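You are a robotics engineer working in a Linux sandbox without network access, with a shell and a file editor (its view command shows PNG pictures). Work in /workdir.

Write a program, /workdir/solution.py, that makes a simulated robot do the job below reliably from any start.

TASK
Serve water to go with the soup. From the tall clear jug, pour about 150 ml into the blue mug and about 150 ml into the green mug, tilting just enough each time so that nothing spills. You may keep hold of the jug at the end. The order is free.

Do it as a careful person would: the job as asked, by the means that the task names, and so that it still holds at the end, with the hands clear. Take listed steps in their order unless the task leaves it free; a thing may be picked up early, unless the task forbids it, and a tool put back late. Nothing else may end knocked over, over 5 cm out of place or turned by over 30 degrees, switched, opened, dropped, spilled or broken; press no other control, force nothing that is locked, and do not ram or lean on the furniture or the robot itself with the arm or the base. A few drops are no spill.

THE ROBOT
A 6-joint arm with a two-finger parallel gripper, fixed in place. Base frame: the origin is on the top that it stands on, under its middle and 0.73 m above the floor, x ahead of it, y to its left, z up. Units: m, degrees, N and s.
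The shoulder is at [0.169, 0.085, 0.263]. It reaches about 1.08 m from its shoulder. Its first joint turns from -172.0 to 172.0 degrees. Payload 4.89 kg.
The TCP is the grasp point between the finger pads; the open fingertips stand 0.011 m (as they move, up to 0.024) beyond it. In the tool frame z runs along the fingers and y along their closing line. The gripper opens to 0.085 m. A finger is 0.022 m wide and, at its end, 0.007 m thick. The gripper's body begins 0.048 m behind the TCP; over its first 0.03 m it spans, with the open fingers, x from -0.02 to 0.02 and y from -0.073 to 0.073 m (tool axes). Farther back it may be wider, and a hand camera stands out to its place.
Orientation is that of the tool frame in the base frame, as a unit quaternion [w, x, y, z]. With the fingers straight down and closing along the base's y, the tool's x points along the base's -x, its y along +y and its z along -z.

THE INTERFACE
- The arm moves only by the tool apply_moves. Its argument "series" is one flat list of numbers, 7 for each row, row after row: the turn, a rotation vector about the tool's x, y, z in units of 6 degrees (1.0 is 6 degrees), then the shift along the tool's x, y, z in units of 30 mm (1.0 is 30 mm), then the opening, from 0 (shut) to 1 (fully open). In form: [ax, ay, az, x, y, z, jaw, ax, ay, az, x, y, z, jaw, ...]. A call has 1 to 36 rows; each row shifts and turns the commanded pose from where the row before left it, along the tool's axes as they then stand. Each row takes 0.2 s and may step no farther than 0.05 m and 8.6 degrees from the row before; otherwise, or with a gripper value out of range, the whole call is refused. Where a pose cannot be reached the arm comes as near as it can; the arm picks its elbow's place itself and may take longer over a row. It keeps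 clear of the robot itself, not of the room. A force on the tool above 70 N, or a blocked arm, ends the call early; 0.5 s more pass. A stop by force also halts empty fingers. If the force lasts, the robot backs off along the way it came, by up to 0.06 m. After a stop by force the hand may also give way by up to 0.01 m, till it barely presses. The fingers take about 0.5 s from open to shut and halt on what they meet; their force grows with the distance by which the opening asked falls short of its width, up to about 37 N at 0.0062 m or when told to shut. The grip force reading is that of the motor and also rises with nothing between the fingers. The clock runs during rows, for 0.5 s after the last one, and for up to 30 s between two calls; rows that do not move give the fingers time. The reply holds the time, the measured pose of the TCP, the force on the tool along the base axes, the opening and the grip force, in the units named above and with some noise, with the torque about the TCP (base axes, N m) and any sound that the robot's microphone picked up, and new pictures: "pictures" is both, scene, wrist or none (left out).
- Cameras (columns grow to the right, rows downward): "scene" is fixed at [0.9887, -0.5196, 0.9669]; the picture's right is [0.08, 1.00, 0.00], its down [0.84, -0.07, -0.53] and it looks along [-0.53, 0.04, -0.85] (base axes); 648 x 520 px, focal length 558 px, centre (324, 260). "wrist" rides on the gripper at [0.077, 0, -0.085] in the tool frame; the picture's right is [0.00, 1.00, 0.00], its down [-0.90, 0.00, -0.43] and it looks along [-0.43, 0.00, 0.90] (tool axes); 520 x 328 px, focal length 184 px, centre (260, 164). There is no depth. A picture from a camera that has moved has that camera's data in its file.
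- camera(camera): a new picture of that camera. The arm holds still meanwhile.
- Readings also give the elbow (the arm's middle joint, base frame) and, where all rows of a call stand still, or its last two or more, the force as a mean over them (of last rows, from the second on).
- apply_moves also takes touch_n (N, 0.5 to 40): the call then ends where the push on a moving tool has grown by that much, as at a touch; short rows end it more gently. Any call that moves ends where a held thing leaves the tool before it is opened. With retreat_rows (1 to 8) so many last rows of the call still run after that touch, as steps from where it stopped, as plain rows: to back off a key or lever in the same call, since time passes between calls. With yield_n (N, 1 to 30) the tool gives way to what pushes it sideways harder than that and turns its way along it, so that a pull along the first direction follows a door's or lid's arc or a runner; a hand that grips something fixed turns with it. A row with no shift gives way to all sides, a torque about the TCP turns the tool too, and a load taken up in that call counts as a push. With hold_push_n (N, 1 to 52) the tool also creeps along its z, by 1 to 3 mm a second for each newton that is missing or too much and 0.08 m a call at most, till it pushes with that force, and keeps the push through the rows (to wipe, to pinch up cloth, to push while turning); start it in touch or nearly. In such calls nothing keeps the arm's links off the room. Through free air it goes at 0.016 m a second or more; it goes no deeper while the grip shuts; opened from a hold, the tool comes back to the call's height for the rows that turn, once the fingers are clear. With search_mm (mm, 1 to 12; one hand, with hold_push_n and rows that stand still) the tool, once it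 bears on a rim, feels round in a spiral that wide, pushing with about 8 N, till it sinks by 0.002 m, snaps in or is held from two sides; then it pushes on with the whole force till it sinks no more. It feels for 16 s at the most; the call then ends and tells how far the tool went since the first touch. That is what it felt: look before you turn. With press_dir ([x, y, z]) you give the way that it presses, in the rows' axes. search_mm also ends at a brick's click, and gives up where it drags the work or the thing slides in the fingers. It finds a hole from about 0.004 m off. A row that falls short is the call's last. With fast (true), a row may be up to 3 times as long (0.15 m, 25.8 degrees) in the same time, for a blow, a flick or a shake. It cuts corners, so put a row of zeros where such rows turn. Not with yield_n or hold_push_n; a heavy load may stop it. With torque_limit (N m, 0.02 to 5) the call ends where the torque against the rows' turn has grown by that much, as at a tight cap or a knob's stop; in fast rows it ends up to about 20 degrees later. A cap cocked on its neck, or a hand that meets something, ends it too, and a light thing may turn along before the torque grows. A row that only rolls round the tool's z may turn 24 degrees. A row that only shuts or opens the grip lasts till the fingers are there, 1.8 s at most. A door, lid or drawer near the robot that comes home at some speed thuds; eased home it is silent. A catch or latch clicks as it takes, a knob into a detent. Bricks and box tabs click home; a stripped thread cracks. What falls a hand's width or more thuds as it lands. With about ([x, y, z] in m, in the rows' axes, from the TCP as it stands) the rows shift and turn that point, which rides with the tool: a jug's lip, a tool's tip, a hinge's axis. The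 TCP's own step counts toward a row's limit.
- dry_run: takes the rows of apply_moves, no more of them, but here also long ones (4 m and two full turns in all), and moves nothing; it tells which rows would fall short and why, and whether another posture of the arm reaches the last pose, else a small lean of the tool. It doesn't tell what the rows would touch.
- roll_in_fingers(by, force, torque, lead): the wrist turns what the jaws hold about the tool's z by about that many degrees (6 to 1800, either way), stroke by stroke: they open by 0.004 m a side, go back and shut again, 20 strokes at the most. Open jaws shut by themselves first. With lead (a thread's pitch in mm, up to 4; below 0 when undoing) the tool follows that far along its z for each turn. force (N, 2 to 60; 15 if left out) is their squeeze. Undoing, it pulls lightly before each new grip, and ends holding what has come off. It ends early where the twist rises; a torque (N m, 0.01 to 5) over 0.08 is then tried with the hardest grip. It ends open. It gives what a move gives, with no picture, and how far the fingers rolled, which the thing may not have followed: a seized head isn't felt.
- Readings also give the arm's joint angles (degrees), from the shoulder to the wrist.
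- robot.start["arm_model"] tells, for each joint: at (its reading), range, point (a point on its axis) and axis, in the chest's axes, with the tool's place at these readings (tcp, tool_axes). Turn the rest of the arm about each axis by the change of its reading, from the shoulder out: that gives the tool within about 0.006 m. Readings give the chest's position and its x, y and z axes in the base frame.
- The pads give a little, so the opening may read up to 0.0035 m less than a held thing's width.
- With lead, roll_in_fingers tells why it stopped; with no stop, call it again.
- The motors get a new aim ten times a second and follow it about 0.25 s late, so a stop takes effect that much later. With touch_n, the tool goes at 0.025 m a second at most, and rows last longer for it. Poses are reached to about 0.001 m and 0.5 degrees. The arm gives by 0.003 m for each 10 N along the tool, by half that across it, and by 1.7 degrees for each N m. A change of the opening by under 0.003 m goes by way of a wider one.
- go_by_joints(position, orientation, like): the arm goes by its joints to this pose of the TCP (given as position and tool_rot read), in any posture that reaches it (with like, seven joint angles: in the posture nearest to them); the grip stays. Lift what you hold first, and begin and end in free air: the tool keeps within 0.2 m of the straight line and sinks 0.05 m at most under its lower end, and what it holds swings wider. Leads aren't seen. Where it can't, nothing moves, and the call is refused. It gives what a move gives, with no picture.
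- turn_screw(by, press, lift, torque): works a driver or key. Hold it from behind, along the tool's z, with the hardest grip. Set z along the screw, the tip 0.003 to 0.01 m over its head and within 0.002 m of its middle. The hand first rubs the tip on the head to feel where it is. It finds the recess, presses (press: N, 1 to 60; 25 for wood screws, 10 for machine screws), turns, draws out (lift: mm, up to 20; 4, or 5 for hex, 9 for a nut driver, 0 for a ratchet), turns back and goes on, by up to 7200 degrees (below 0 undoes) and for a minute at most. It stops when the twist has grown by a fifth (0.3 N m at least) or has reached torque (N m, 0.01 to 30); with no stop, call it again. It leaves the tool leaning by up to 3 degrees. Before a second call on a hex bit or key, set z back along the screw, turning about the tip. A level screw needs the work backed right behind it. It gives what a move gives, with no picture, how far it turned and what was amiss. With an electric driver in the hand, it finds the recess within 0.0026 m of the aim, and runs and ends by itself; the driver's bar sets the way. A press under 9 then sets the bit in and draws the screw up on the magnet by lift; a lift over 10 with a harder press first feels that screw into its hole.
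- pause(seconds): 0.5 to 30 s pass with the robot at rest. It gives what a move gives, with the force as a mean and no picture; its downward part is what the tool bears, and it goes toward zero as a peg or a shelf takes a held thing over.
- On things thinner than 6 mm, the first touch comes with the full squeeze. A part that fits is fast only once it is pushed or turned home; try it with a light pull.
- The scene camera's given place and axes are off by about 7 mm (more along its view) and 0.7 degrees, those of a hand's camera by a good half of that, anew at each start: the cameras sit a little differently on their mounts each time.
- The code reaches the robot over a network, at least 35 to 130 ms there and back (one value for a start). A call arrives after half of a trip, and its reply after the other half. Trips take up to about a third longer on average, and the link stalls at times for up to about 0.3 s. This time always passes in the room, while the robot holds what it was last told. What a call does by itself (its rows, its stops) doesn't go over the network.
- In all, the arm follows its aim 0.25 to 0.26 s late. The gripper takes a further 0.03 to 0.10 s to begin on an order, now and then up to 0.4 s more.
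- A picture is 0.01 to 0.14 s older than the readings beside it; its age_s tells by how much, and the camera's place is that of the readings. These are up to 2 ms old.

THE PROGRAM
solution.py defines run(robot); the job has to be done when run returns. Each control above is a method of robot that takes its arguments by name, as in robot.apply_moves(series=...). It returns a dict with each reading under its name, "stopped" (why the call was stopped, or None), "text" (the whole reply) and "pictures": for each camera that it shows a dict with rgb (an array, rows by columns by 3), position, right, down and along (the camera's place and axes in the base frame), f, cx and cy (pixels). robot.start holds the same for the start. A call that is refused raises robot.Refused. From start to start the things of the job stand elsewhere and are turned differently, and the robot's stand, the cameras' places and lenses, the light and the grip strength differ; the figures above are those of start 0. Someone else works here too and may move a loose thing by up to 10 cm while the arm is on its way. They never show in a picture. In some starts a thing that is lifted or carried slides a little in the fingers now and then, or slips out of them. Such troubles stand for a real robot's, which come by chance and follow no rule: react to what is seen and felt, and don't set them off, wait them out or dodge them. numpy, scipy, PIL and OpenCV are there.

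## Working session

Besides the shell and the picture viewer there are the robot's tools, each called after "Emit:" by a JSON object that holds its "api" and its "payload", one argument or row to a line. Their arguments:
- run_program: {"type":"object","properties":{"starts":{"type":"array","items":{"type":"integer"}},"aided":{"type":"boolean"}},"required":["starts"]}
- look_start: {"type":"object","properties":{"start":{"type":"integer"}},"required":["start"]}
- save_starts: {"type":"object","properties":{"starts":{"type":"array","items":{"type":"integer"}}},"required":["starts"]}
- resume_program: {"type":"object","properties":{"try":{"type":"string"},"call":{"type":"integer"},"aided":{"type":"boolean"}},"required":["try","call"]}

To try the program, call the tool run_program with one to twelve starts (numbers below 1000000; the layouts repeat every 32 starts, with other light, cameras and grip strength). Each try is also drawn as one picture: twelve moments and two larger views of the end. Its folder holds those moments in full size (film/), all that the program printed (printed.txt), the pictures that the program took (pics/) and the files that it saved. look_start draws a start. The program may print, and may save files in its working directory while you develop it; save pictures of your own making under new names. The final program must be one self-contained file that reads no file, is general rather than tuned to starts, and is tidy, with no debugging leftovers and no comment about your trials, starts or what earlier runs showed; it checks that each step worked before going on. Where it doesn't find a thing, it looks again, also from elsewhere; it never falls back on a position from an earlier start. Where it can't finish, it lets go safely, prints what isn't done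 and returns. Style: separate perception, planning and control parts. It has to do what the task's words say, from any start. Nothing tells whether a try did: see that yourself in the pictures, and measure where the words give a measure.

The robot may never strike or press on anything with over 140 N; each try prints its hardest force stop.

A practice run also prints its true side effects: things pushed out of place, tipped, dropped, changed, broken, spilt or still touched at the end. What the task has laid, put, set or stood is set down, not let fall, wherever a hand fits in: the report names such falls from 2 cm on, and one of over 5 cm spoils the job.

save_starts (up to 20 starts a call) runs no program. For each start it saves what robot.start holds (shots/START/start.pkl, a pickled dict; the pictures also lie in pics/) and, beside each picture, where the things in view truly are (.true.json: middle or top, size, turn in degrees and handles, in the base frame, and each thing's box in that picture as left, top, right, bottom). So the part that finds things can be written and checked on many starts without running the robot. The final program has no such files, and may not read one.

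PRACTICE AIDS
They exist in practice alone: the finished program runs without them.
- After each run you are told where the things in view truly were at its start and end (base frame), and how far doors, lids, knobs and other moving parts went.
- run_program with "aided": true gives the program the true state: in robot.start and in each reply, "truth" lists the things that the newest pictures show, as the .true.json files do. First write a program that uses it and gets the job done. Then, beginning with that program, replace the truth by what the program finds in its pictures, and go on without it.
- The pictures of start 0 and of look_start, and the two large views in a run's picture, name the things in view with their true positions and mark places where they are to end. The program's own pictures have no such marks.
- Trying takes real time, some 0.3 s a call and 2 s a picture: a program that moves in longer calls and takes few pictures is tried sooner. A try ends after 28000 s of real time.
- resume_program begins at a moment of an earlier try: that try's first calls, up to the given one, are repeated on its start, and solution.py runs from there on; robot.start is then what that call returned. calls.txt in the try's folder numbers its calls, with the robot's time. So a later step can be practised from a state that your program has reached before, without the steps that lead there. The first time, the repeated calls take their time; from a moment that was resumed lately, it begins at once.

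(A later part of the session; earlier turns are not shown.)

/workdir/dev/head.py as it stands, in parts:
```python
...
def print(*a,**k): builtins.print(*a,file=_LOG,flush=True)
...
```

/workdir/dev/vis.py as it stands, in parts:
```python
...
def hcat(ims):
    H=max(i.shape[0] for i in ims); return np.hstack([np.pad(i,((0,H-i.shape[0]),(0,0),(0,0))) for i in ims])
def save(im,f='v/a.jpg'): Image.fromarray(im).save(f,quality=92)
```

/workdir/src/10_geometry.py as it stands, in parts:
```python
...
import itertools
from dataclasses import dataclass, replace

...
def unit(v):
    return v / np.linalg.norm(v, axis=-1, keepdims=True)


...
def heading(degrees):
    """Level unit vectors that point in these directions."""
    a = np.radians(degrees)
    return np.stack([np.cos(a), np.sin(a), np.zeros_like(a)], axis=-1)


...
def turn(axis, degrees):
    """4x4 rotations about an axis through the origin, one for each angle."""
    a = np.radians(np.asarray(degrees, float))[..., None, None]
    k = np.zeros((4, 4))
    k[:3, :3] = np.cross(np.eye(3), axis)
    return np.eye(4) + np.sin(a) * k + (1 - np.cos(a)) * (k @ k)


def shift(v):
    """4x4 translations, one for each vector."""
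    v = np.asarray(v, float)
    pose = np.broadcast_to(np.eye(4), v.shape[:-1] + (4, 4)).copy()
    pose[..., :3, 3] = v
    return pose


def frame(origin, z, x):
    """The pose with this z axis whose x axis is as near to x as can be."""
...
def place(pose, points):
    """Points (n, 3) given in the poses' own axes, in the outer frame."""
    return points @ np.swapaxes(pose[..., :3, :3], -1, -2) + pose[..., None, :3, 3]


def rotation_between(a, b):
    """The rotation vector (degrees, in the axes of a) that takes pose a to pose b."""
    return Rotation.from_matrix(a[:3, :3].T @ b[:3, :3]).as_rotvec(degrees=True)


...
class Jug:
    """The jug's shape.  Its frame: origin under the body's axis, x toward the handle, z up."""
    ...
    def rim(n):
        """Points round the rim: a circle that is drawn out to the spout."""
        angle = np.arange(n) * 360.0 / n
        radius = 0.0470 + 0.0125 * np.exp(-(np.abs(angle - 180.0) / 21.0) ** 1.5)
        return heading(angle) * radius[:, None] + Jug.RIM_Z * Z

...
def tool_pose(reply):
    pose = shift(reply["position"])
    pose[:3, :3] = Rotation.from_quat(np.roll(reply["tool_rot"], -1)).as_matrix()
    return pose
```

```bash
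cd /workdir && for s in 35 4 13 45; do echo == $s; python3 - <<EOF
import re
prev=None
for l in open('runs/010_start$s/out.txt'):
    m=re.match(r'(.*?) t (\S+) tilt (\S+) yaw (\S+) foot (\S+) rel (\S+) F (.*) T (.*) gap (\S+) (\S+) dh (.*) dc (.*) real (\d+)',l)
    if not m: print(l.strip()); continue
    key=[float(x) for x in re.findall(r'-?\d+',m[11]+m[12])]
    if prev is None or max(abs(a-b) for a,b in zip(key,prev))>1.5: print(m[1],'t',m[2],'tilt',m[3],'rel',m[6],'gap',m[9],m[10],m[11],m[12],'real',m[13]); prev=key
print('end',m[1],m[2],m[13])
EOF
done; python3 - <<'EOF'
import pickle
L=pickle.load(open('/workdir/runs/010_start4/log.pkl','rb')); prev=None
for i,r in enumerate(L):
    m=[t['centre'] for t in r['truth'] if t['name']=='mug']
    if m!=prev: print(i,r['time'],m,r['position'],r['contact_force']); prev=m
EOF
```

```text
== 35
shut t 43.7 tilt 0 rel 0.6 gap 0.0147 31.1 [-1.  0.  0.] [ 0. -1. -0.] real 70
tip t 47.0 tilt 19 rel 2.0 gap 0.0147 30.7 [-2. -0. -0.] [ 0. -1. -3.] real 74
high t 55.6 tilt 40 rel -4.9 gap 0.0171 26.4 [ -3.   7. -12.] [-4.  5. -5.] real 89
up0 tz 0.00 t 72.6 tilt 54 rel -7.9 gap 0.0167 26.2 [ -4.   7. -13.] [-6.  4. -1.] real 118
up0 tz 0.00 t 132.9 tilt 38 rel -7.9 gap 0.0168 25.9 [ -4.  10. -13.] [-6.  5. -1.] real 209
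up8 tz 0.14 t 141.4 tilt 39 rel -6.8 gap 0.0167 25.3 [ -3.  10. -13.] [-6. 10. -3.] real 221
up8 tz 0.14 t 150.0 tilt 53 rel -9.0 gap 0.0161 25.1 [ -4.  11. -12.] [-6. 12.  1.] real 237
up8 tz 0.14 t 158.5 tilt 38 rel -7.4 gap 0.0161 26.1 [ -3.  11. -12.] [-6. 12. -2.] real 252
up8 tz 0.14 t 175.5 tilt 51 rel -10.1 gap 0.0125 25.5 [ -3.  19. -12.] [-7. 20.  2.] real 279
up8 tz 0.14 t 184.0 tilt 37 rel -8.3 gap 0.0111 25.7 [ -4.  19. -13.] [-6. 25. -1.] real 293
end up8 tz 0.14 209.6 339
== 4
STOP stopped in row 4: the arm was blocked (hand on something outside); the commanded pose is now the measured one
shut t 42.9 tilt 0 rel -0.2 gap 0.0151 27.2 [-2.  1. -6.] [-2.  1. -5.] real 64
tip t 46.2 tilt 16 rel -3.1 gap 0.0143 26.7 [-2.  2. -6.] [-3. -1. -2.] real 69
tip t 49.4 tilt 34 rel -2.3 gap 0.0143 27.2 [-2.  0. -5.] [-3. -0. -2.] real 75
high t 54.9 tilt 45 rel -0.7 gap 0.0151 26.7 [-1.  1. -6.] [-1. -0. -5.] real 85
up0 tz 0.00 t 71.9 tilt 59 rel -3.6 gap 0.0143 26.9 [-2.  1. -6.] [-4. -0. -1.] real 113
up0 tz 0.00 t 97.4 tilt 55 rel -7.5 gap 0.0143 26.5 [ -3.   3. -13.] [-6.  0. -2.] real 165
up0 tz 0.00 t 131.3 tilt 39 rel -6.7 gap 0.0162 21.6 [ -4.  10. -13.] [-5.  7. -3.] real 224
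up8 tz 0.14 t 140.1 tilt 41 rel -4.0 gap 0.0132 21.2 [ -3.  19. -13.] [-5. 20. -7.] real 237
up8 tz 0.14 t 148.7 tilt 54 rel -8.0 gap 0.011 21.9 [ -4.  19. -12.] [-7. 23. -1.] real 252
up8 tz 0.14 t 157.2 tilt 38 rel -7.5 gap 0.011 21.5 [ -4.  19. -12.] [-6. 25. -1.] real 273
end up8 tz 0.14 208.1 358
== 13
shut t 44.7 tilt 0 rel 1.0 gap 0.0149 38.7 [-1. -0.  0.] [ 0.  0. -1.] real 66
tip t 48.0 tilt 19 rel 1.9 gap 0.0149 39.0 [-1. -0. -0.] [ 0. -0. -3.] real 72
high t 56.7 tilt 47 rel 1.3 gap 0.0149 38.8 [-2.  3. -2.] [-0.  0. -4.] real 87
up0 tz 0.00 t 65.4 tilt 44 rel -0.7 gap 0.0165 34.6 [-2.  7. -4.] [-1.  6. -3.] real 100
up0 tz 0.00 t 73.9 tilt 61 rel -1.8 gap 0.0165 33.6 [-2.  7. -4.] [-3.  6. -1.] real 132
up0 tz 0.00 t 82.5 tilt 43 rel -1.7 gap 0.0171 31.7 [-2. 11. -5.] [-2.  7. -3.] real 152
up0 tz 0.00 t 99.6 tilt 56 rel -6.0 gap 0.011 33.5 [ -4.  17. -10.] [-6. 13. -1.] real 192
up0 tz 0.00 t 133.8 tilt 40 rel -5.9 gap 0.0115 33.8 [ -4.  17. -10.] [-6. 15. -1.] real 267
up8 tz 0.14 t 142.3 tilt 41 rel -4.5 gap 0.0112 34.1 [ -4.  18. -10.] [-5. 20. -3.] real 279
up8 tz 0.14 t 150.9 tilt 57 rel -5.5 gap 0.0112 33.9 [ -4.  18. -10.] [-5. 23. -2.] real 297
up8 tz 0.14 t 210.8 tilt 40 rel -5.8 gap 0.0112 33.8 [ -4.  18. -10.] [-5. 25. -2.] real 407
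end up8 tz 0.14 210.8 407
== 45
shut t 43.5 tilt 0 rel 0.6 gap 0.0148 23.2 [-1. -0. -0.] [-0. -0. -1.] real 64
tip t 46.9 tilt 19 rel 1.5 gap 0.0148 22.9 [-2. -1. -1.] [-1.  0. -3.] real 69
high t 55.5 tilt 48 rel 3.1 gap 0.0146 22.9 [-1. -0. -1.] [ 1. -0. -5.] real 87
up0 tz 0.00 t 98.2 tilt 64 rel 1.7 gap 0.0144 22.8 [-2. -0. -1.] [ 0. -1. -3.] real 216
up0 tz 0.00 t 106.7 tilt 46 rel 0.7 gap 0.0144 23.3 [-2.  0. -3.] [-1. -1. -3.] real 251
up8 tz 0.14 t 141.0 tilt 46 rel 0.3 gap 0.0143 22.5 [-2.  0. -3.] [ 0.  9. -3.] real 359
up8 tz 0.14 t 149.5 tilt 61 rel -0.7 gap 0.0144 22.8 [-2. -0. -3.] [-0. 11. -1.] real 390
up8 tz 0.14 t 166.6 tilt 44 rel -1.0 gap 0.0155 23.2 [-2.  3. -8.] [-1. 14. -6.] real 434
up8 tz 0.14 t 175.1 tilt 57 rel -5.7 gap 0.0144 22.3 [-2.  3. -9.] [-3. 15. -1.] real 449
up8 tz 0.14 t 183.8 tilt 42 rel -3.8 gap 0.0148 22.7 [-2.  3. -9.] [-3. 15. -3.] real 462
up8 tz 0.14 t 200.9 tilt 57 rel -5.1 gap 0.0146 22.6 [-3.  3. -9.] [-4. 15. -1.] real 493
up8 tz 0.14 t 209.4 tilt 41 rel -3.9 gap 0.0147 23.4 [-3.  3. -9.] [-2. 15. -3.] real 509
end up8 tz 0.14 209.4 509
0 0.0 [[0.583, -0.502, 0.048], [0.362, -0.411, 0.048]] [-0.0033, -0.5401, 0.4361] [-0.5, -0.6, -0.8]
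22 36.5 [[0.583, -0.502, 0.048], [0.363, -0.412, 0.048]] [0.507, -0.5987, 0.1332] [0.4, -0.3, 0.8]
23 40.2 [[0.583, -0.502, 0.048], [0.42, -0.465, 0.05]] [0.5624, -0.656, 0.134] [0.7, 2.8, 1.9]
24 41.1 [[0.583, -0.502, 0.048], [0.421, -0.465, 0.05]] [0.5624, -0.6566, 0.1349] [1.0, 0.7, -1.3]
25 42.9 [[0.583, -0.502, 0.048], [0.421, -0.464, 0.049]] [0.5633, -0.6559, 0.1338] [0.7, 3.4, 1.2]
26 45.0 [[0.583, -0.502, 0.048], [0.423, -0.462, 0.048]] [0.5298, -0.6867, 0.1698] [1.8, 1.3, -3.5]
```

```bash
cd /workdir && python3 - <<'EOF'
import pickle,numpy as np
L=pickle.load(open('runs/010_start9/log.pkl','rb'))
for i,r in enumerate(L[27:40],27):
    j=[t for t in r['truth'] if t['name']=='water jug'][0]
    print(i,r['time'],r['position'],r['contact_force'],r['finger_gap'],r['finger_force'],j['centre'],j['tilt'],j['handles'],r['stopped'],[l for l in r['text'].split('\n') if 'sound' in l or 'heard' in l])
print(L[32]['text'])
EOF
ls runs/010_start9/film; python3 - <<'EOF'
import glob,cv2,numpy as np
fs=sorted(glob.glob('/workdir/runs/010_start9/film/*'))
ims=[cv2.imread(f) for f in fs[7:11]]
print([i.shape for i in ims])
cv2.imwrite('/workdir/v/a.jpg',np.vstack([np.hstack(ims[:2]),np.hstack(ims[2:])]))
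EOF
```

```text
27 44.3 [0.651, -0.6257, 0.2158] [-0.4, 0.0, -11.3] 0.0227 30.8 [0.638, -0.622, 0.127] 26 [[0.696, -0.637, 0.188]] None []
28 45.4 [0.6513, -0.6257, 0.2157] [-1.0, 0.5, -12.9] 0.0227 30.6 [0.638, -0.622, 0.127] 25 [[0.697, -0.637, 0.188]] None []
29 46.8 [0.6505, -0.6259, 0.2295] [-0.6, 0.2, -14.8] 0.0227 30.6 [0.638, -0.622, 0.141] 26 [[0.696, -0.637, 0.201]] None []
30 47.9 [0.6512, -0.6259, 0.229] [1.1, -0.4, -13.4] 0.0227 30.2 [0.638, -0.622, 0.14] 25 [[0.696, -0.637, 0.201]] None []
31 51.5 [0.6394, -0.5967, 0.2412] [3.6, 2.0, 16.5] 0.0 21.2 [0.644, -0.601, 0.124] 20 [[0.709, -0.586, 0.178]] None []
32 52.7 [0.6394, -0.5966, 0.2412] [3.8, 0.9, 15.8] 0.0 21.4 [0.644, -0.6, 0.124] 20 [[0.709, -0.586, 0.178]] None []
33 56.2 [0.6286, -0.5668, 0.2402] [2.6, 1.1, 16.0] 0.0 21.2 [0.636, -0.575, 0.123] 19 [[0.685, -0.527, 0.175]] None []
34 57.4 [0.6286, -0.5667, 0.2402] [3.3, 2.0, 15.7] 0.0 21.3 [0.636, -0.575, 0.123] 19 [[0.685, -0.527, 0.175]] None []
35 58.6 [0.6288, -0.5677, 0.24] [5.3, 3.9, 39.4] 0.0 20.9 [0.636, -0.576, 0.123] 19 [[0.685, -0.528, 0.175]] None []
36 59.7 [0.6289, -0.5677, 0.24] [5.8, 4.5, 38.6] 0.0 21.4 [0.636, -0.576, 0.123] 19 [[0.685, -0.528, 0.175]] None []
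37 61.9 [0.6673, -0.5327, 0.227] [13.9, 6.8, 39.5] 0.0 20.2 [0.656, -0.558, 0.113] 8 [[0.711, -0.504, 0.148]] None []
38 63.1 [0.6675, -0.5326, 0.2268] [12.5, 5.8, 39.4] 0.0 20.6 [0.656, -0.558, 0.113] 8 [[0.711, -0.503, 0.148]] None []
39 65.2 [0.6976, -0.5058, 0.2145] [4.0, 5.0, 58.0] 0.0 21.0 [0.668, -0.544, 0.107] 6 [[0.719, -0.479, 0.127]] None []
time: 52.7
position: [0.6394, -0.5966, 0.2412]
tool_rot: [0.352, -0.121, 0.928, 0.037]
contact_force: [3.8, 0.9, 15.8]
mean force: [4.07, 1.31, 15.48]
wrist_torque: [-0.01, -0.09, -0.01]
finger_gap: 0.0
finger_force: 21.4
joint angles: [-66.4, 43.9, 0.0, 70.5, 123.2, 49.4, -78.0]
elbow: [0.1855, -0.2626, 0.5702]
joints allow a turn about the tool's z of: [250.0, -90.0]
chest position: [-0.0002, 0.0002, 0.2631]
chest axes: [[1.0, 0.0, 0.0003], [0.0, 1.0, -0.0003], [-0.0003, 0.0003, 1.0]]
00_0s.png
01_6s.png
02_19s.png
03_20s.png
04_27s.png
05_32s.png
06_44s.png
07_52s.png
08_57s.png
09_63s.png
10_73s.png
11_73s.png
[(400, 640, 3), (400, 640, 3), (400, 640, 3), (400, 640, 3)]
```

View /workdir/v/a.jpg

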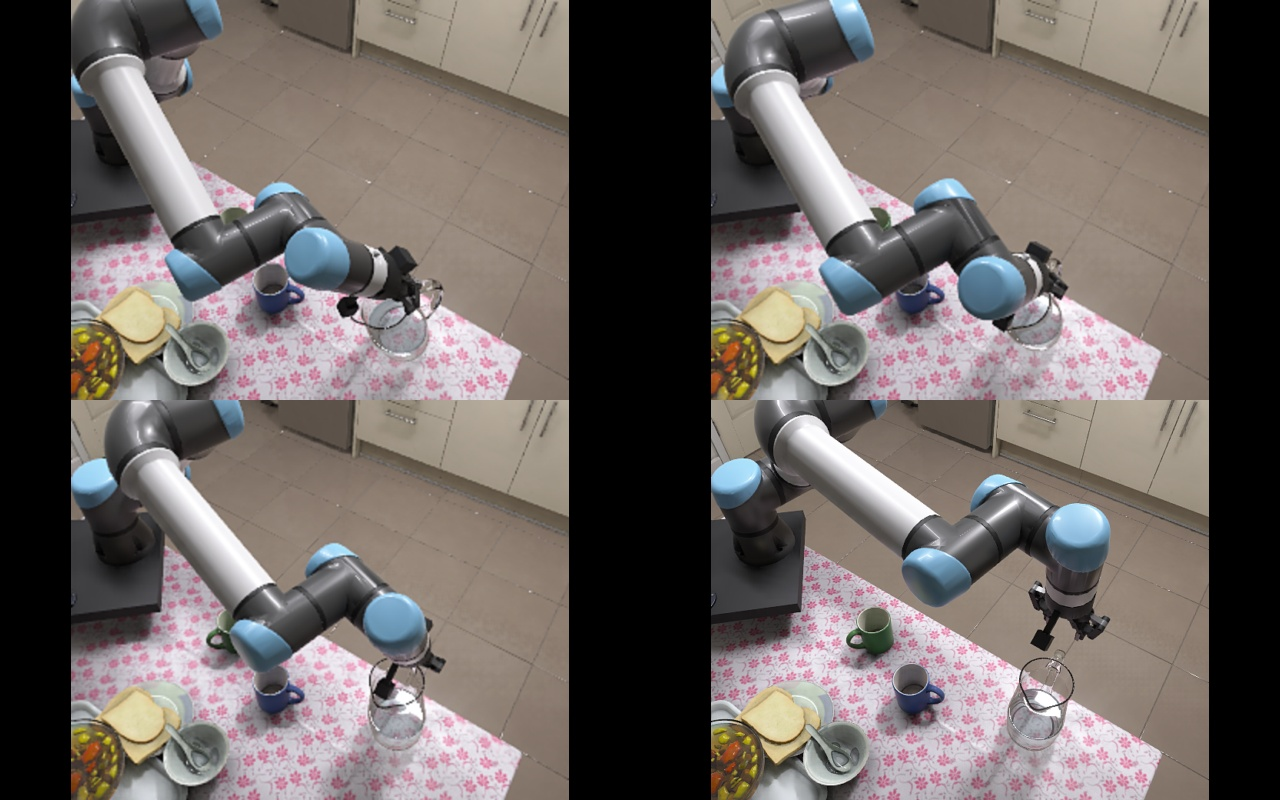

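```bash
cd /workdir && cat > src/20_camera.py <<'EOF'


# ======================================================================================================
# Perception
# ======================================================================================================

class View:
    """A picture and its camera's pose: x to the picture's right, y down, z along the line of sight."""

    def __init__(self, name, picture, mount=np.eye(4)):
        self.name = name
        self.rgb = np.asarray(picture["rgb"], np.float32)
        self.stated = frame(picture["position"], np.array(picture["along"]), np.array(picture["right"]))
        self.pose = self.stated @ mount
        self.focal = picture["f"]
        self.centre = np.array([picture["cx"], picture["cy"]]) - 0.5
        self.value = self.rgb.max(axis=2)
        self.open = self._clear_of_fingers() if name == "wrist" else np.ones(self.value.shape, np.float32)

    @property
    def eye(self):
        return self.pose[:3, 3]

    def _clear_of_fingers(self):
        """1 except on and beside the dark shapes that reach into the picture from below."""
        dark = ndimage.binary_opening(self.value < 0.4 * np.percentile(self.value, 80), iterations=2)
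        dark[:int(self.centre[1])] = False
        parts, _ = ndimage.label(dark)
        fingers = np.isin(parts, parts[-4][parts[-4] > 0])
        return (ndimage.distance_transform_edt(~fingers) > 5).astype(np.float32)

    def project(self, points):
        local = (points - self.eye) @ self.pose[:3, :3]
        depth = np.where(local[..., 2:] > 0.005, local[..., 2:], 1e-6)
        return np.clip(self.centre + self.focal * local[..., :2] / depth, -9999, 9999)

    def sample(self, image, points):
        """The image's values where the points are seen; 0 outside the picture."""
        pixels = self.project(points).astype(np.float32)
        flat = pixels.reshape(-1, 2)
        padded = np.resize(flat, (len(flat) // 1000 + 1, 1000, 2))
        values = cv2.remap(image, padded, None, cv2.INTER_LINEAR)
        return values.reshape((-1,) + image.shape[2:])[:len(flat)].reshape(pixels.shape[:-1] + image.shape[2:])

    @cached_property
    def pattern(self):
        """Brightness in which the cloth's print stands out."""
        return self.rgb[..., 1].copy()

    @cached_property
    def dark_lines(self):
        """0 to 1: how much a pixel lies on a thin dark line, as a glass rim shows."""
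        value = cv2.GaussianBlur(self.value, (0, 0), 0.6)
        around = cv2.morphologyEx(value, cv2.MORPH_CLOSE, cv2.getStructuringElement(cv2.MORPH_ELLIPSE, (7, 7)))
        return np.tanh(3.0 * (around - value) / (around + 25.0)) * self.open


class Grid:
    """Square cells on a level plane."""

    def __init__(self, low, high, cell):
        self.low, self.cell = np.array(low[:2], float), cell
        x, y = np.meshgrid(np.arange(low[0], high[0], cell), np.arange(low[1], high[1], cell), indexing="ij")
        self.points = np.stack([x, y, np.zeros_like(x)], axis=-1)
        self.shape = x.shape

    def index(self, points):
        """Fractional cell indices (2, ...) of points."""
        return np.moveaxis((points[..., :2] - self.low) / self.cell, -1, 0)


def small_motion(v):
    """The pose for a shift v[:3] and a rotation vector v[3:] (degrees)."""
    pose = shift(v[:3])
    pose[:3, :3] = Rotation.from_rotvec(v[3:], degrees=True).as_matrix()
    return pose


def peak_of(scores):
    """The place of an array's largest value, to a fraction of a cell, or None if it lies at the border."""
    i, j = np.unravel_index(np.argmax(scores), scores.shape)
    if not (0 < i < scores.shape[0] - 1 and 0 < j < scores.shape[1] - 1):
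        return None
    before, after = scores[[i - 1, i], [j, j - 1]], scores[[i + 1, i], [j, j + 1]]
    return np.array([i, j]) + 0.5 * (before - after) / (before + after - 2 * scores[i, j] - 1e-9)


def cloth_matches(views, grid, half=16, search=16):
    """Patches of the table's top that two views share: (first view, second view, where each puts it)."""
    plans = [view.sample(view.pattern, grid.points) for view in views]
    usable = [ndimage.minimum_filter(view.sample(view.open, grid.points), 2 * half) > 0.5 for view in views]
    reach = half + search
    spots = itertools.product(*(range(reach, n - reach, 2 * half) for n in grid.shape))
    for (i, j), (a, b) in itertools.product(spots, itertools.combinations(range(len(views)), 2)):
        patch = plans[a][i - half:i + half, j - half:j + half]
        if not (usable[a][i, j] and usable[b][i, j]) or patch.std() < 5:
            continue
        scores = cv2.matchTemplate(plans[b][i - reach:i + reach, j - reach:j + reach], patch, cv2.TM_CCOEFF_NORMED)
        peak = peak_of(scores)
        if peak is not None and scores.max() > 0.75:
            yield a, b, grid.points[i, j], grid.points[i, j] + np.r_[(peak - search) * grid.cell, 0]


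def calibrate(views, grid):
    """Each camera's error on its mount, found by making all views agree on the table's top."""
    names = sorted({view.name for view in views})
    matches = list(cloth_matches(views, grid))
    if len(matches) < 30:
        return {name: np.eye(4) for name in names}
    first, second, here, there = map(np.array, zip(*matches))
    stated = np.array([view.stated for view in views])
    poses = np.array([view.pose for view in views])
    camera = np.array([names.index(view.name) for view in views])
    rays = [np.einsum("nji,nj->ni", poses[k, :3, :3], p - poses[k, :3, 3]) for k, p in ((first, here), (second, there))]
    spread = np.tile([0.006] * 3 + [0.6] * 3, len(names))

    def mounts(v):
        return np.array([small_motion(part) for part in (v * spread).reshape(-1, 6)])

    def misfit(v):
        trial = stated @ mounts(v)[camera]
        hits = []
        for k, ray in zip((first, second), rays):
            way, eye = np.einsum("nij,nj->ni", trial[k, :3, :3], ray), trial[k, :3, 3]
            hits.append((eye - way * eye[:, 2:] / way[:, 2:])[:, :2])
        return np.r_[(hits[0] - hits[1]).ravel() / 0.001, v]

    rough = least_squares(misfit, np.zeros(len(spread)), loss="soft_l1").x
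    return dict(zip(names, mounts(least_squares(misfit, rough, loss="cauchy").x)))
EOF
sed -i 's/^from dataclasses import dataclass, replace/from dataclasses import dataclass, replace\nfrom functools import cached_property/' src/10_geometry.py
cat > dev/lib.py <<'EOF'
import sys,pickle,json,glob,time
sys.path.insert(0,'/workdir/dev')
for _f in sorted(glob.glob('/workdir/src/*.py')): exec(compile(open(_f).read(),_f,'exec'))
from vis import hcat,save
def truth_of(things):
    out={}; mugs=[]
    for t in things:
        if t['name']=='mug': mugs.append((np.array(t['centre'])*[1,1,0]-0.019*heading(t['yaw']),t['yaw']))
        if t['name']=='water jug': out['jug']=(np.array(t['centre'])*[1,1,0]-0.028*heading(t['yaw']),t['yaw'])
    out['mugs']=mugs
    return out
def shot(s):
    st=pickle.load(open(f'/workdir/shots/{s}/start.pkl','rb'))
    return st,truth_of(json.load(open(glob.glob(f'/workdir/shots/{s}/pics/*scene.true.json')[0]))['things'])
def load(run): return pickle.load(open(f'/workdir/runs/{run}/log.pkl','rb'))
def survey_of(L,n=8):
    V=[]
    for r in L[1:]:
        for k,p in r.get('pictures',{}).items():
            V.append(View(k,p))
        if sum(v.name=='wrist' for v in V)>=n and any(v.name=='scene' for v in V): break
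    return V
RUNS10=[f'010_start{s}' for s in (8,61,35,4,13,45,0,9,12,14,18,21)]
RUNS9=[f'009_start{s}' for s in (3,4,7,8,13,26,29,34,35,36,45,61)]
def dots(im,px,col=(0,255,0),r=0,scale=1):
    for p in px:
        cv2.circle(im,(int(round((p[0]+0.5)*scale-0.5)),int(round((p[1]+0.5)*scale-0.5))),r,col,-1)
EOF
cat > dev/p1.py <<'EOF'
from lib import *
for run in RUNS10:
    L=load(run); V=survey_of(L); t=time.time()
    grid=Grid((-0.1,-1.2),(1.1,0.1),0.002)
    n=len(list(cloth_matches(V,grid))); t=time.time()
    m=calibrate(V,grid); t=time.time()-t
    for v in V: v.pose=v.stated@m[v.name]
    ms=list(cloth_matches(V,grid)); e=np.array([np.linalg.norm(a-b) for _,_,a,b in ms]); sc=np.array([V[a].name=='scene' or V[b].name=='scene' for a,b,_,_ in ms])
    print(run,n,len(ms),'%.1fs'%t,'med err %.2f scene %.2f (%d)'%(np.median(e[~sc])*1000,np.median(e[sc])*1000,sc.sum()),*[(k,(x[:3,3]*1000).round(1).tolist(),rotation_between(np.eye(4),x).round(2).tolist()) for k,x in m.items()])
EOF
cd dev && python3 p1.py
```

```text
010_start8 1251 1253 0.8s med err 0.42 scene 0.30 (294) ('scene', [6.1, 5.0, -2.9], [0.88, -0.59, 0.4]) ('wrist', [0.6, 1.2, 7.4], [-0.19, -0.03, -0.02])
010_start61 1332 1387 0.7s med err 0.57 scene 0.33 (314) ('scene', [7.0, -2.3, -2.5], [-0.72, -0.92, 0.06]) ('wrist', [1.7, 0.4, -1.1], [-0.06, -0.16, 0.19])
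010_start35 1357 1367 0.8s med err 0.31 scene 0.23 (384) ('scene', [0.6, 7.0, 2.3], [0.04, 0.64, -0.15]) ('wrist', [-0.8, -0.2, -1.7], [0.07, -0.22, -0.06])
010_start4 1287 1285 0.7s med err 0.42 scene 0.27 (296) ('scene', [-0.0, -2.7, -4.8], [0.1, 0.4, -0.35]) ('wrist', [-4.6, 2.9, 3.1], [0.19, -0.02, -0.36])
010_start13 1252 1300 0.7s med err 0.35 scene 0.24 (334) ('scene', [-1.7, 2.8, 14.9], [-0.18, 1.13, -0.8]) ('wrist', [-3.8, -2.3, 6.2], [-0.31, -0.43, -0.21])
010_start45 1205 1274 0.7s med err 0.41 scene 0.30 (288) ('scene', [9.0, -11.1, 11.7], [0.51, 0.01, -0.24]) ('wrist', [-1.8, 2.1, -2.0], [-0.3, -0.59, -0.15])
010_start0 1354 1369 0.7s med err 0.24 scene 0.21 (424) ('scene', [0.9, -0.1, -2.9], [-0.25, -0.13, -0.42]) ('wrist', [4.4, 1.2, 4.4], [0.13, -0.2, -0.15])
010_start9 1160 1197 0.6s med err 0.33 scene 0.28 (266) ('scene', [-6.8, -4.7, -1.9], [-0.03, 0.51, 0.16]) ('wrist', [-0.0, 2.3, -4.0], [-0.24, -0.01, -0.36])
010_start12 1634 1590 0.7s med err 0.22 scene 0.19 (461) ('scene', [-1.1, -5.4, -0.5], [-0.13, -0.36, -0.03]) ('wrist', [2.7, 2.5, 5.9], [0.21, -0.15, 0.29])
010_start14 1118 1182 0.7s med err 0.29 scene 0.29 (291) ('scene', [-3.5, -3.2, -4.3], [-0.76, 0.58, 0.37]) ('wrist', [0.6, 1.1, -5.1], [0.06, 0.13, -0.15])
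010_start18 1470 1467 0.7s med err 0.43 scene 0.31 (331) ('scene', [-1.9, -1.3, 5.9], [-0.37, -0.33, -0.51]) ('wrist', [-1.5, 3.2, 13.4], [-0.58, 0.09, -0.05])
010_start21 1356 1319 0.7s med err 0.56 scene 0.37 (366) ('scene', [7.7, 1.8, 4.9], [0.08, 0.33, 0.46]) ('wrist', [4.2, 0.3, 8.0], [0.33, -0.02, 0.05])
```

```bash
cd /workdir/dev && cat >> lib.py <<'EOF'
import os
def calibrated(run):
    L=load(run); V=survey_of(L,8 if run[:3]=='010' else 6); f=f'/tmp/cal_{run}.pkl'
    if not os.path.exists(f): pickle.dump(calibrate(V,Grid((-0.1,-1.2),(1.1,0.1),0.002)),open(f,'wb'))
    m=pickle.load(open(f,'rb'))
    for v in V: v.pose=v.stated@m[v.name]
    return L,V,m
EOF
cat > p2.py <<'EOF'
from lib import *
g=Grid((-0.075,-0.06),(0.125,0.06),0.0004)
acc={z:0 for z in (0.205,0.208,0.211)}; n=0; hand=0; tiles=[]
for run in RUNS10:
    L,V,m=calibrated(run); c,y=truth_of(L[0]['truth'])['jug']; J=shift(c)@turn(Z,y)
    for v in V[-2:]:
        for z in acc: acc[z]=acc[z]+v.sample(v.dark_lines,place(J,g.points+z*Z))
        n+=1
    if len(tiles)<6 and run in RUNS10[::2]:
        v=V[-1]; im=v.sample(v.rgb,place(J,g.points+0.208*Z)).astype(np.uint8).transpose(1,0,2).copy(); tiles.append(im)
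ims=[]
for z in acc:
    im=np.repeat((255-np.clip(acc[z]/n*330,0,255)).astype(np.uint8).T[...,None],3,2).copy()
    dots(im,g.index(Jug.rim(60)).T,(255,0,0),1); ims.append(im)
save(np.vstack([np.hstack(ims),np.hstack(tiles[:3]),np.hstack(tiles[3:])]),'../v/a.jpg')
A=acc[0.208]/n
r=np.arange(0.04,0.068,0.0002)
print([(a,round(float(r[np.argmax(sum(ndimage.map_coordinates(A,g.index(heading(s*a)*r[:,None]),order=1) for s in(1,-1)))])*1000,1)) for a in (0,30,60,90,110,120,130,135,140,145,150,155,160,165,170,175,180)])
EOF
python3 p2.py
```

```text
[(0, 53.0), (30, 52.6), (60, 51.2), (90, 48.8), (110, 47.2), (120, 46.6), (130, 46.0), (135, 45.8), (140, 45.8), (145, 46.2), (150, 46.8), (155, 48.2), (160, 50.2), (165, 52.6), (170, 55.0), (175, 56.8), (180, 57.8)]
```

View /workdir/v/a.jpg

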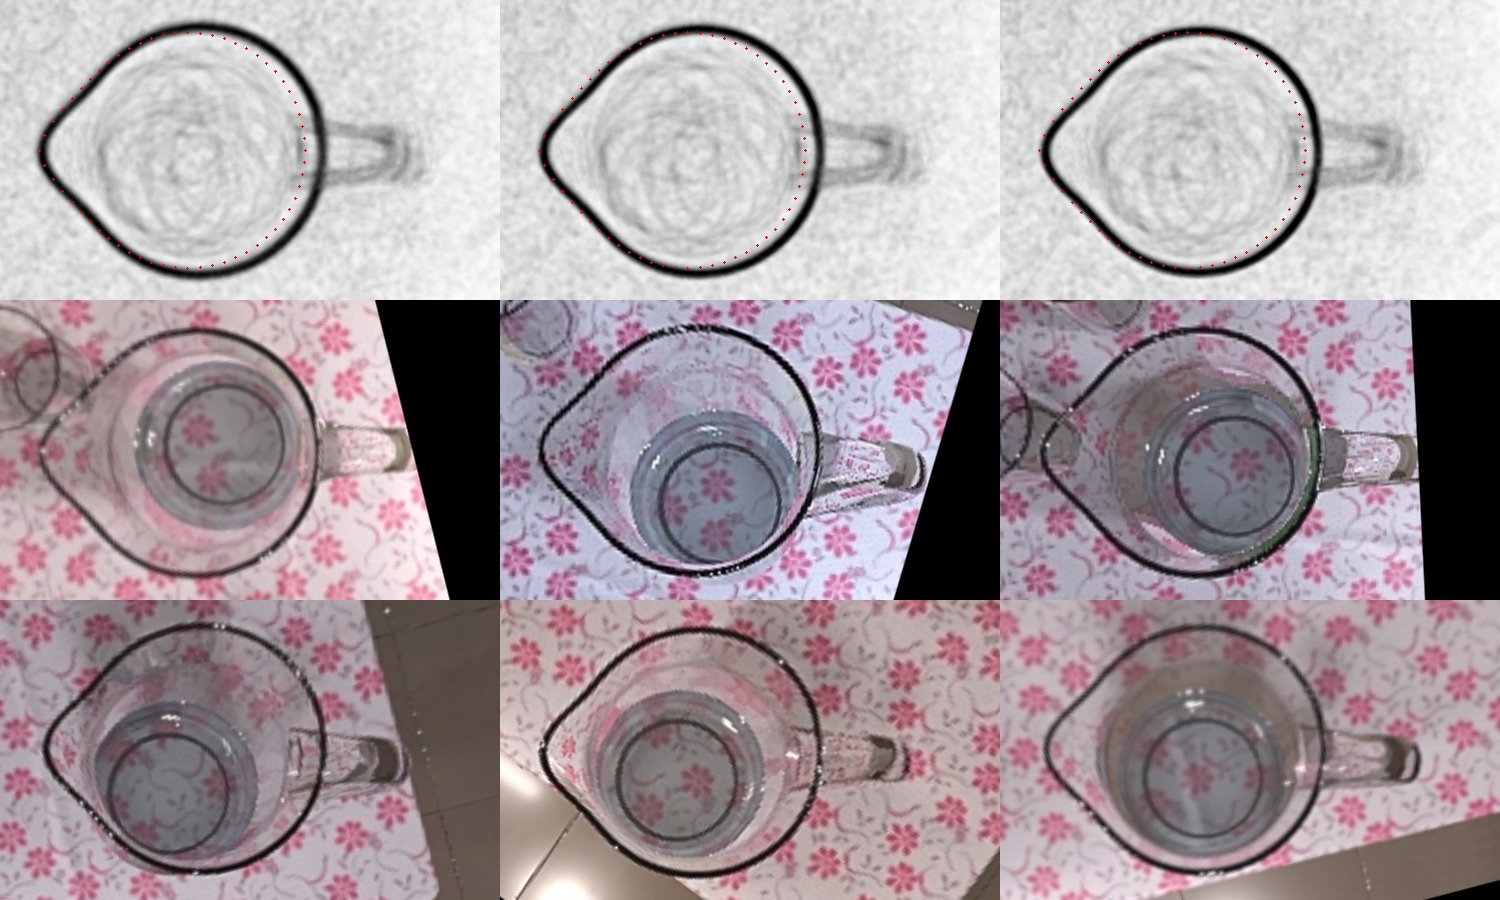

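```bash
cd /workdir/dev && sed -i 's/0.028\*heading/0.0238*heading/' lib.py && cat > p3.py <<'EOF'
from lib import *
data=[]; side=[]
for run in RUNS10+RUNS9:
    L,V,m=calibrated(run); c,y=truth_of(L[0]['truth'])['jug']; J=shift(c)@turn(Z,y)
    data+=[(v,J) for v in V]
    for r in L:
        if 'wrist' in r.get('pictures',{}) and 0.03<r['finger_gap']<0.045 and abs(tool_pose(r)[2,2])<0.3:
            side.append((View('wrist',r['pictures']['wrist'],m['wrist']),J))
print(len(data),len(side))
R,H=np.meshgrid(np.arange(0.042,0.068,0.0004),np.arange(0.198,0.218,0.0005),indexing='ij')
for a in (0,45,90,110,120,130,140,145,150,155,160,165,170,175,180):
    S=0
    for v,J in data+side*4:
        for s in(1,-1): S=S+v.sample(v.dark_lines,place(J,heading(s*a)*R[...,None]+H[...,None]*Z))
    i=np.unravel_index(S.argmax(),S.shape); print(a,'r %.1f z %.1f'%(R[i]*1000,H[i]*1000),end=' | ')
# side average
U,W=np.meshgrid(np.arange(-0.075,0.125,0.00025),np.arange(0.225,-0.01,-0.00025))
P=U[...,None]*X+W[...,None]*Z
ims=[]
for y0,sel in((0.0,side),(0.0,[d for d in data if d[0].name=='scene'])):
    A=0;N=0
    for v,J in sel:
        if v.name=='scene' and abs(unit((v.eye-J[:3,3])*[1,1,0])@J[:3,1])<0.8: continue
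        val=cv2.GaussianBlur(v.value,(0,0),0.6); gx,gy=np.gradient(val); e=np.tanh(np.hypot(gx,gy)/(val+20)*10).astype(np.float32)*v.open
        A=A+v.sample(e,place(J,P+y0*Y)); N=N+v.sample(v.open,place(J,P+y0*Y))
    im=np.repeat((255-np.clip(A/(N+0.01)*400,0,255)).astype(np.uint8)[...,None],3,2).copy()
    def px(x,z): return np.c_[(x+0.075)/0.00025,(0.225-z)/0.00025]
    dots(im,px(Jug.STRAP[:,0]-0.0042,Jug.STRAP[:,1]),(255,0,0),2)
    for s in(1,-1): dots(im,px(s*Jug.WALL[:,1],Jug.WALL[:,0]),(255,0,0),2)
    for x in np.arange(-0.07,0.125,0.01):
        dots(im,px(np.full(23,x),np.arange(23)*0.01),(0,160,0),1); cv2.putText(im,'%d'%round(x*100),(int((x+0.075)/0.00025)-8,12),0,0.45,(0,0,255),1)
    for z in range(23): cv2.putText(im,'%d'%z,(0,int((0.225-z*0.01)/0.00025)+4),0,0.45,(0,0,255),1)
    ims.append(im)
save(hcat(ims),'../v/a.jpg')
EOF
python3 p3.py
```

```text
192 24
0 r 48.4 z 210.0 | 45 r 48.4 z 210.5 | 90 r 48.8 z 210.5 | 110 r 48.8 z 209.5 | 120 r 49.2 z 207.5 | 130 r 48.8 z 209.0 | 140 r 49.2 z 210.0 | 145 r 49.2 z 210.0 | 150 r 50.4 z 209.5 | 155 r 51.6 z 209.5 | 160 r 53.6 z 209.0 | 165 r 56.0 z 209.5 | 170 r 59.2 z 209.5 | 175 r 60.8 z 209.0 | 180 r 61.6 z 209.5 | 
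```

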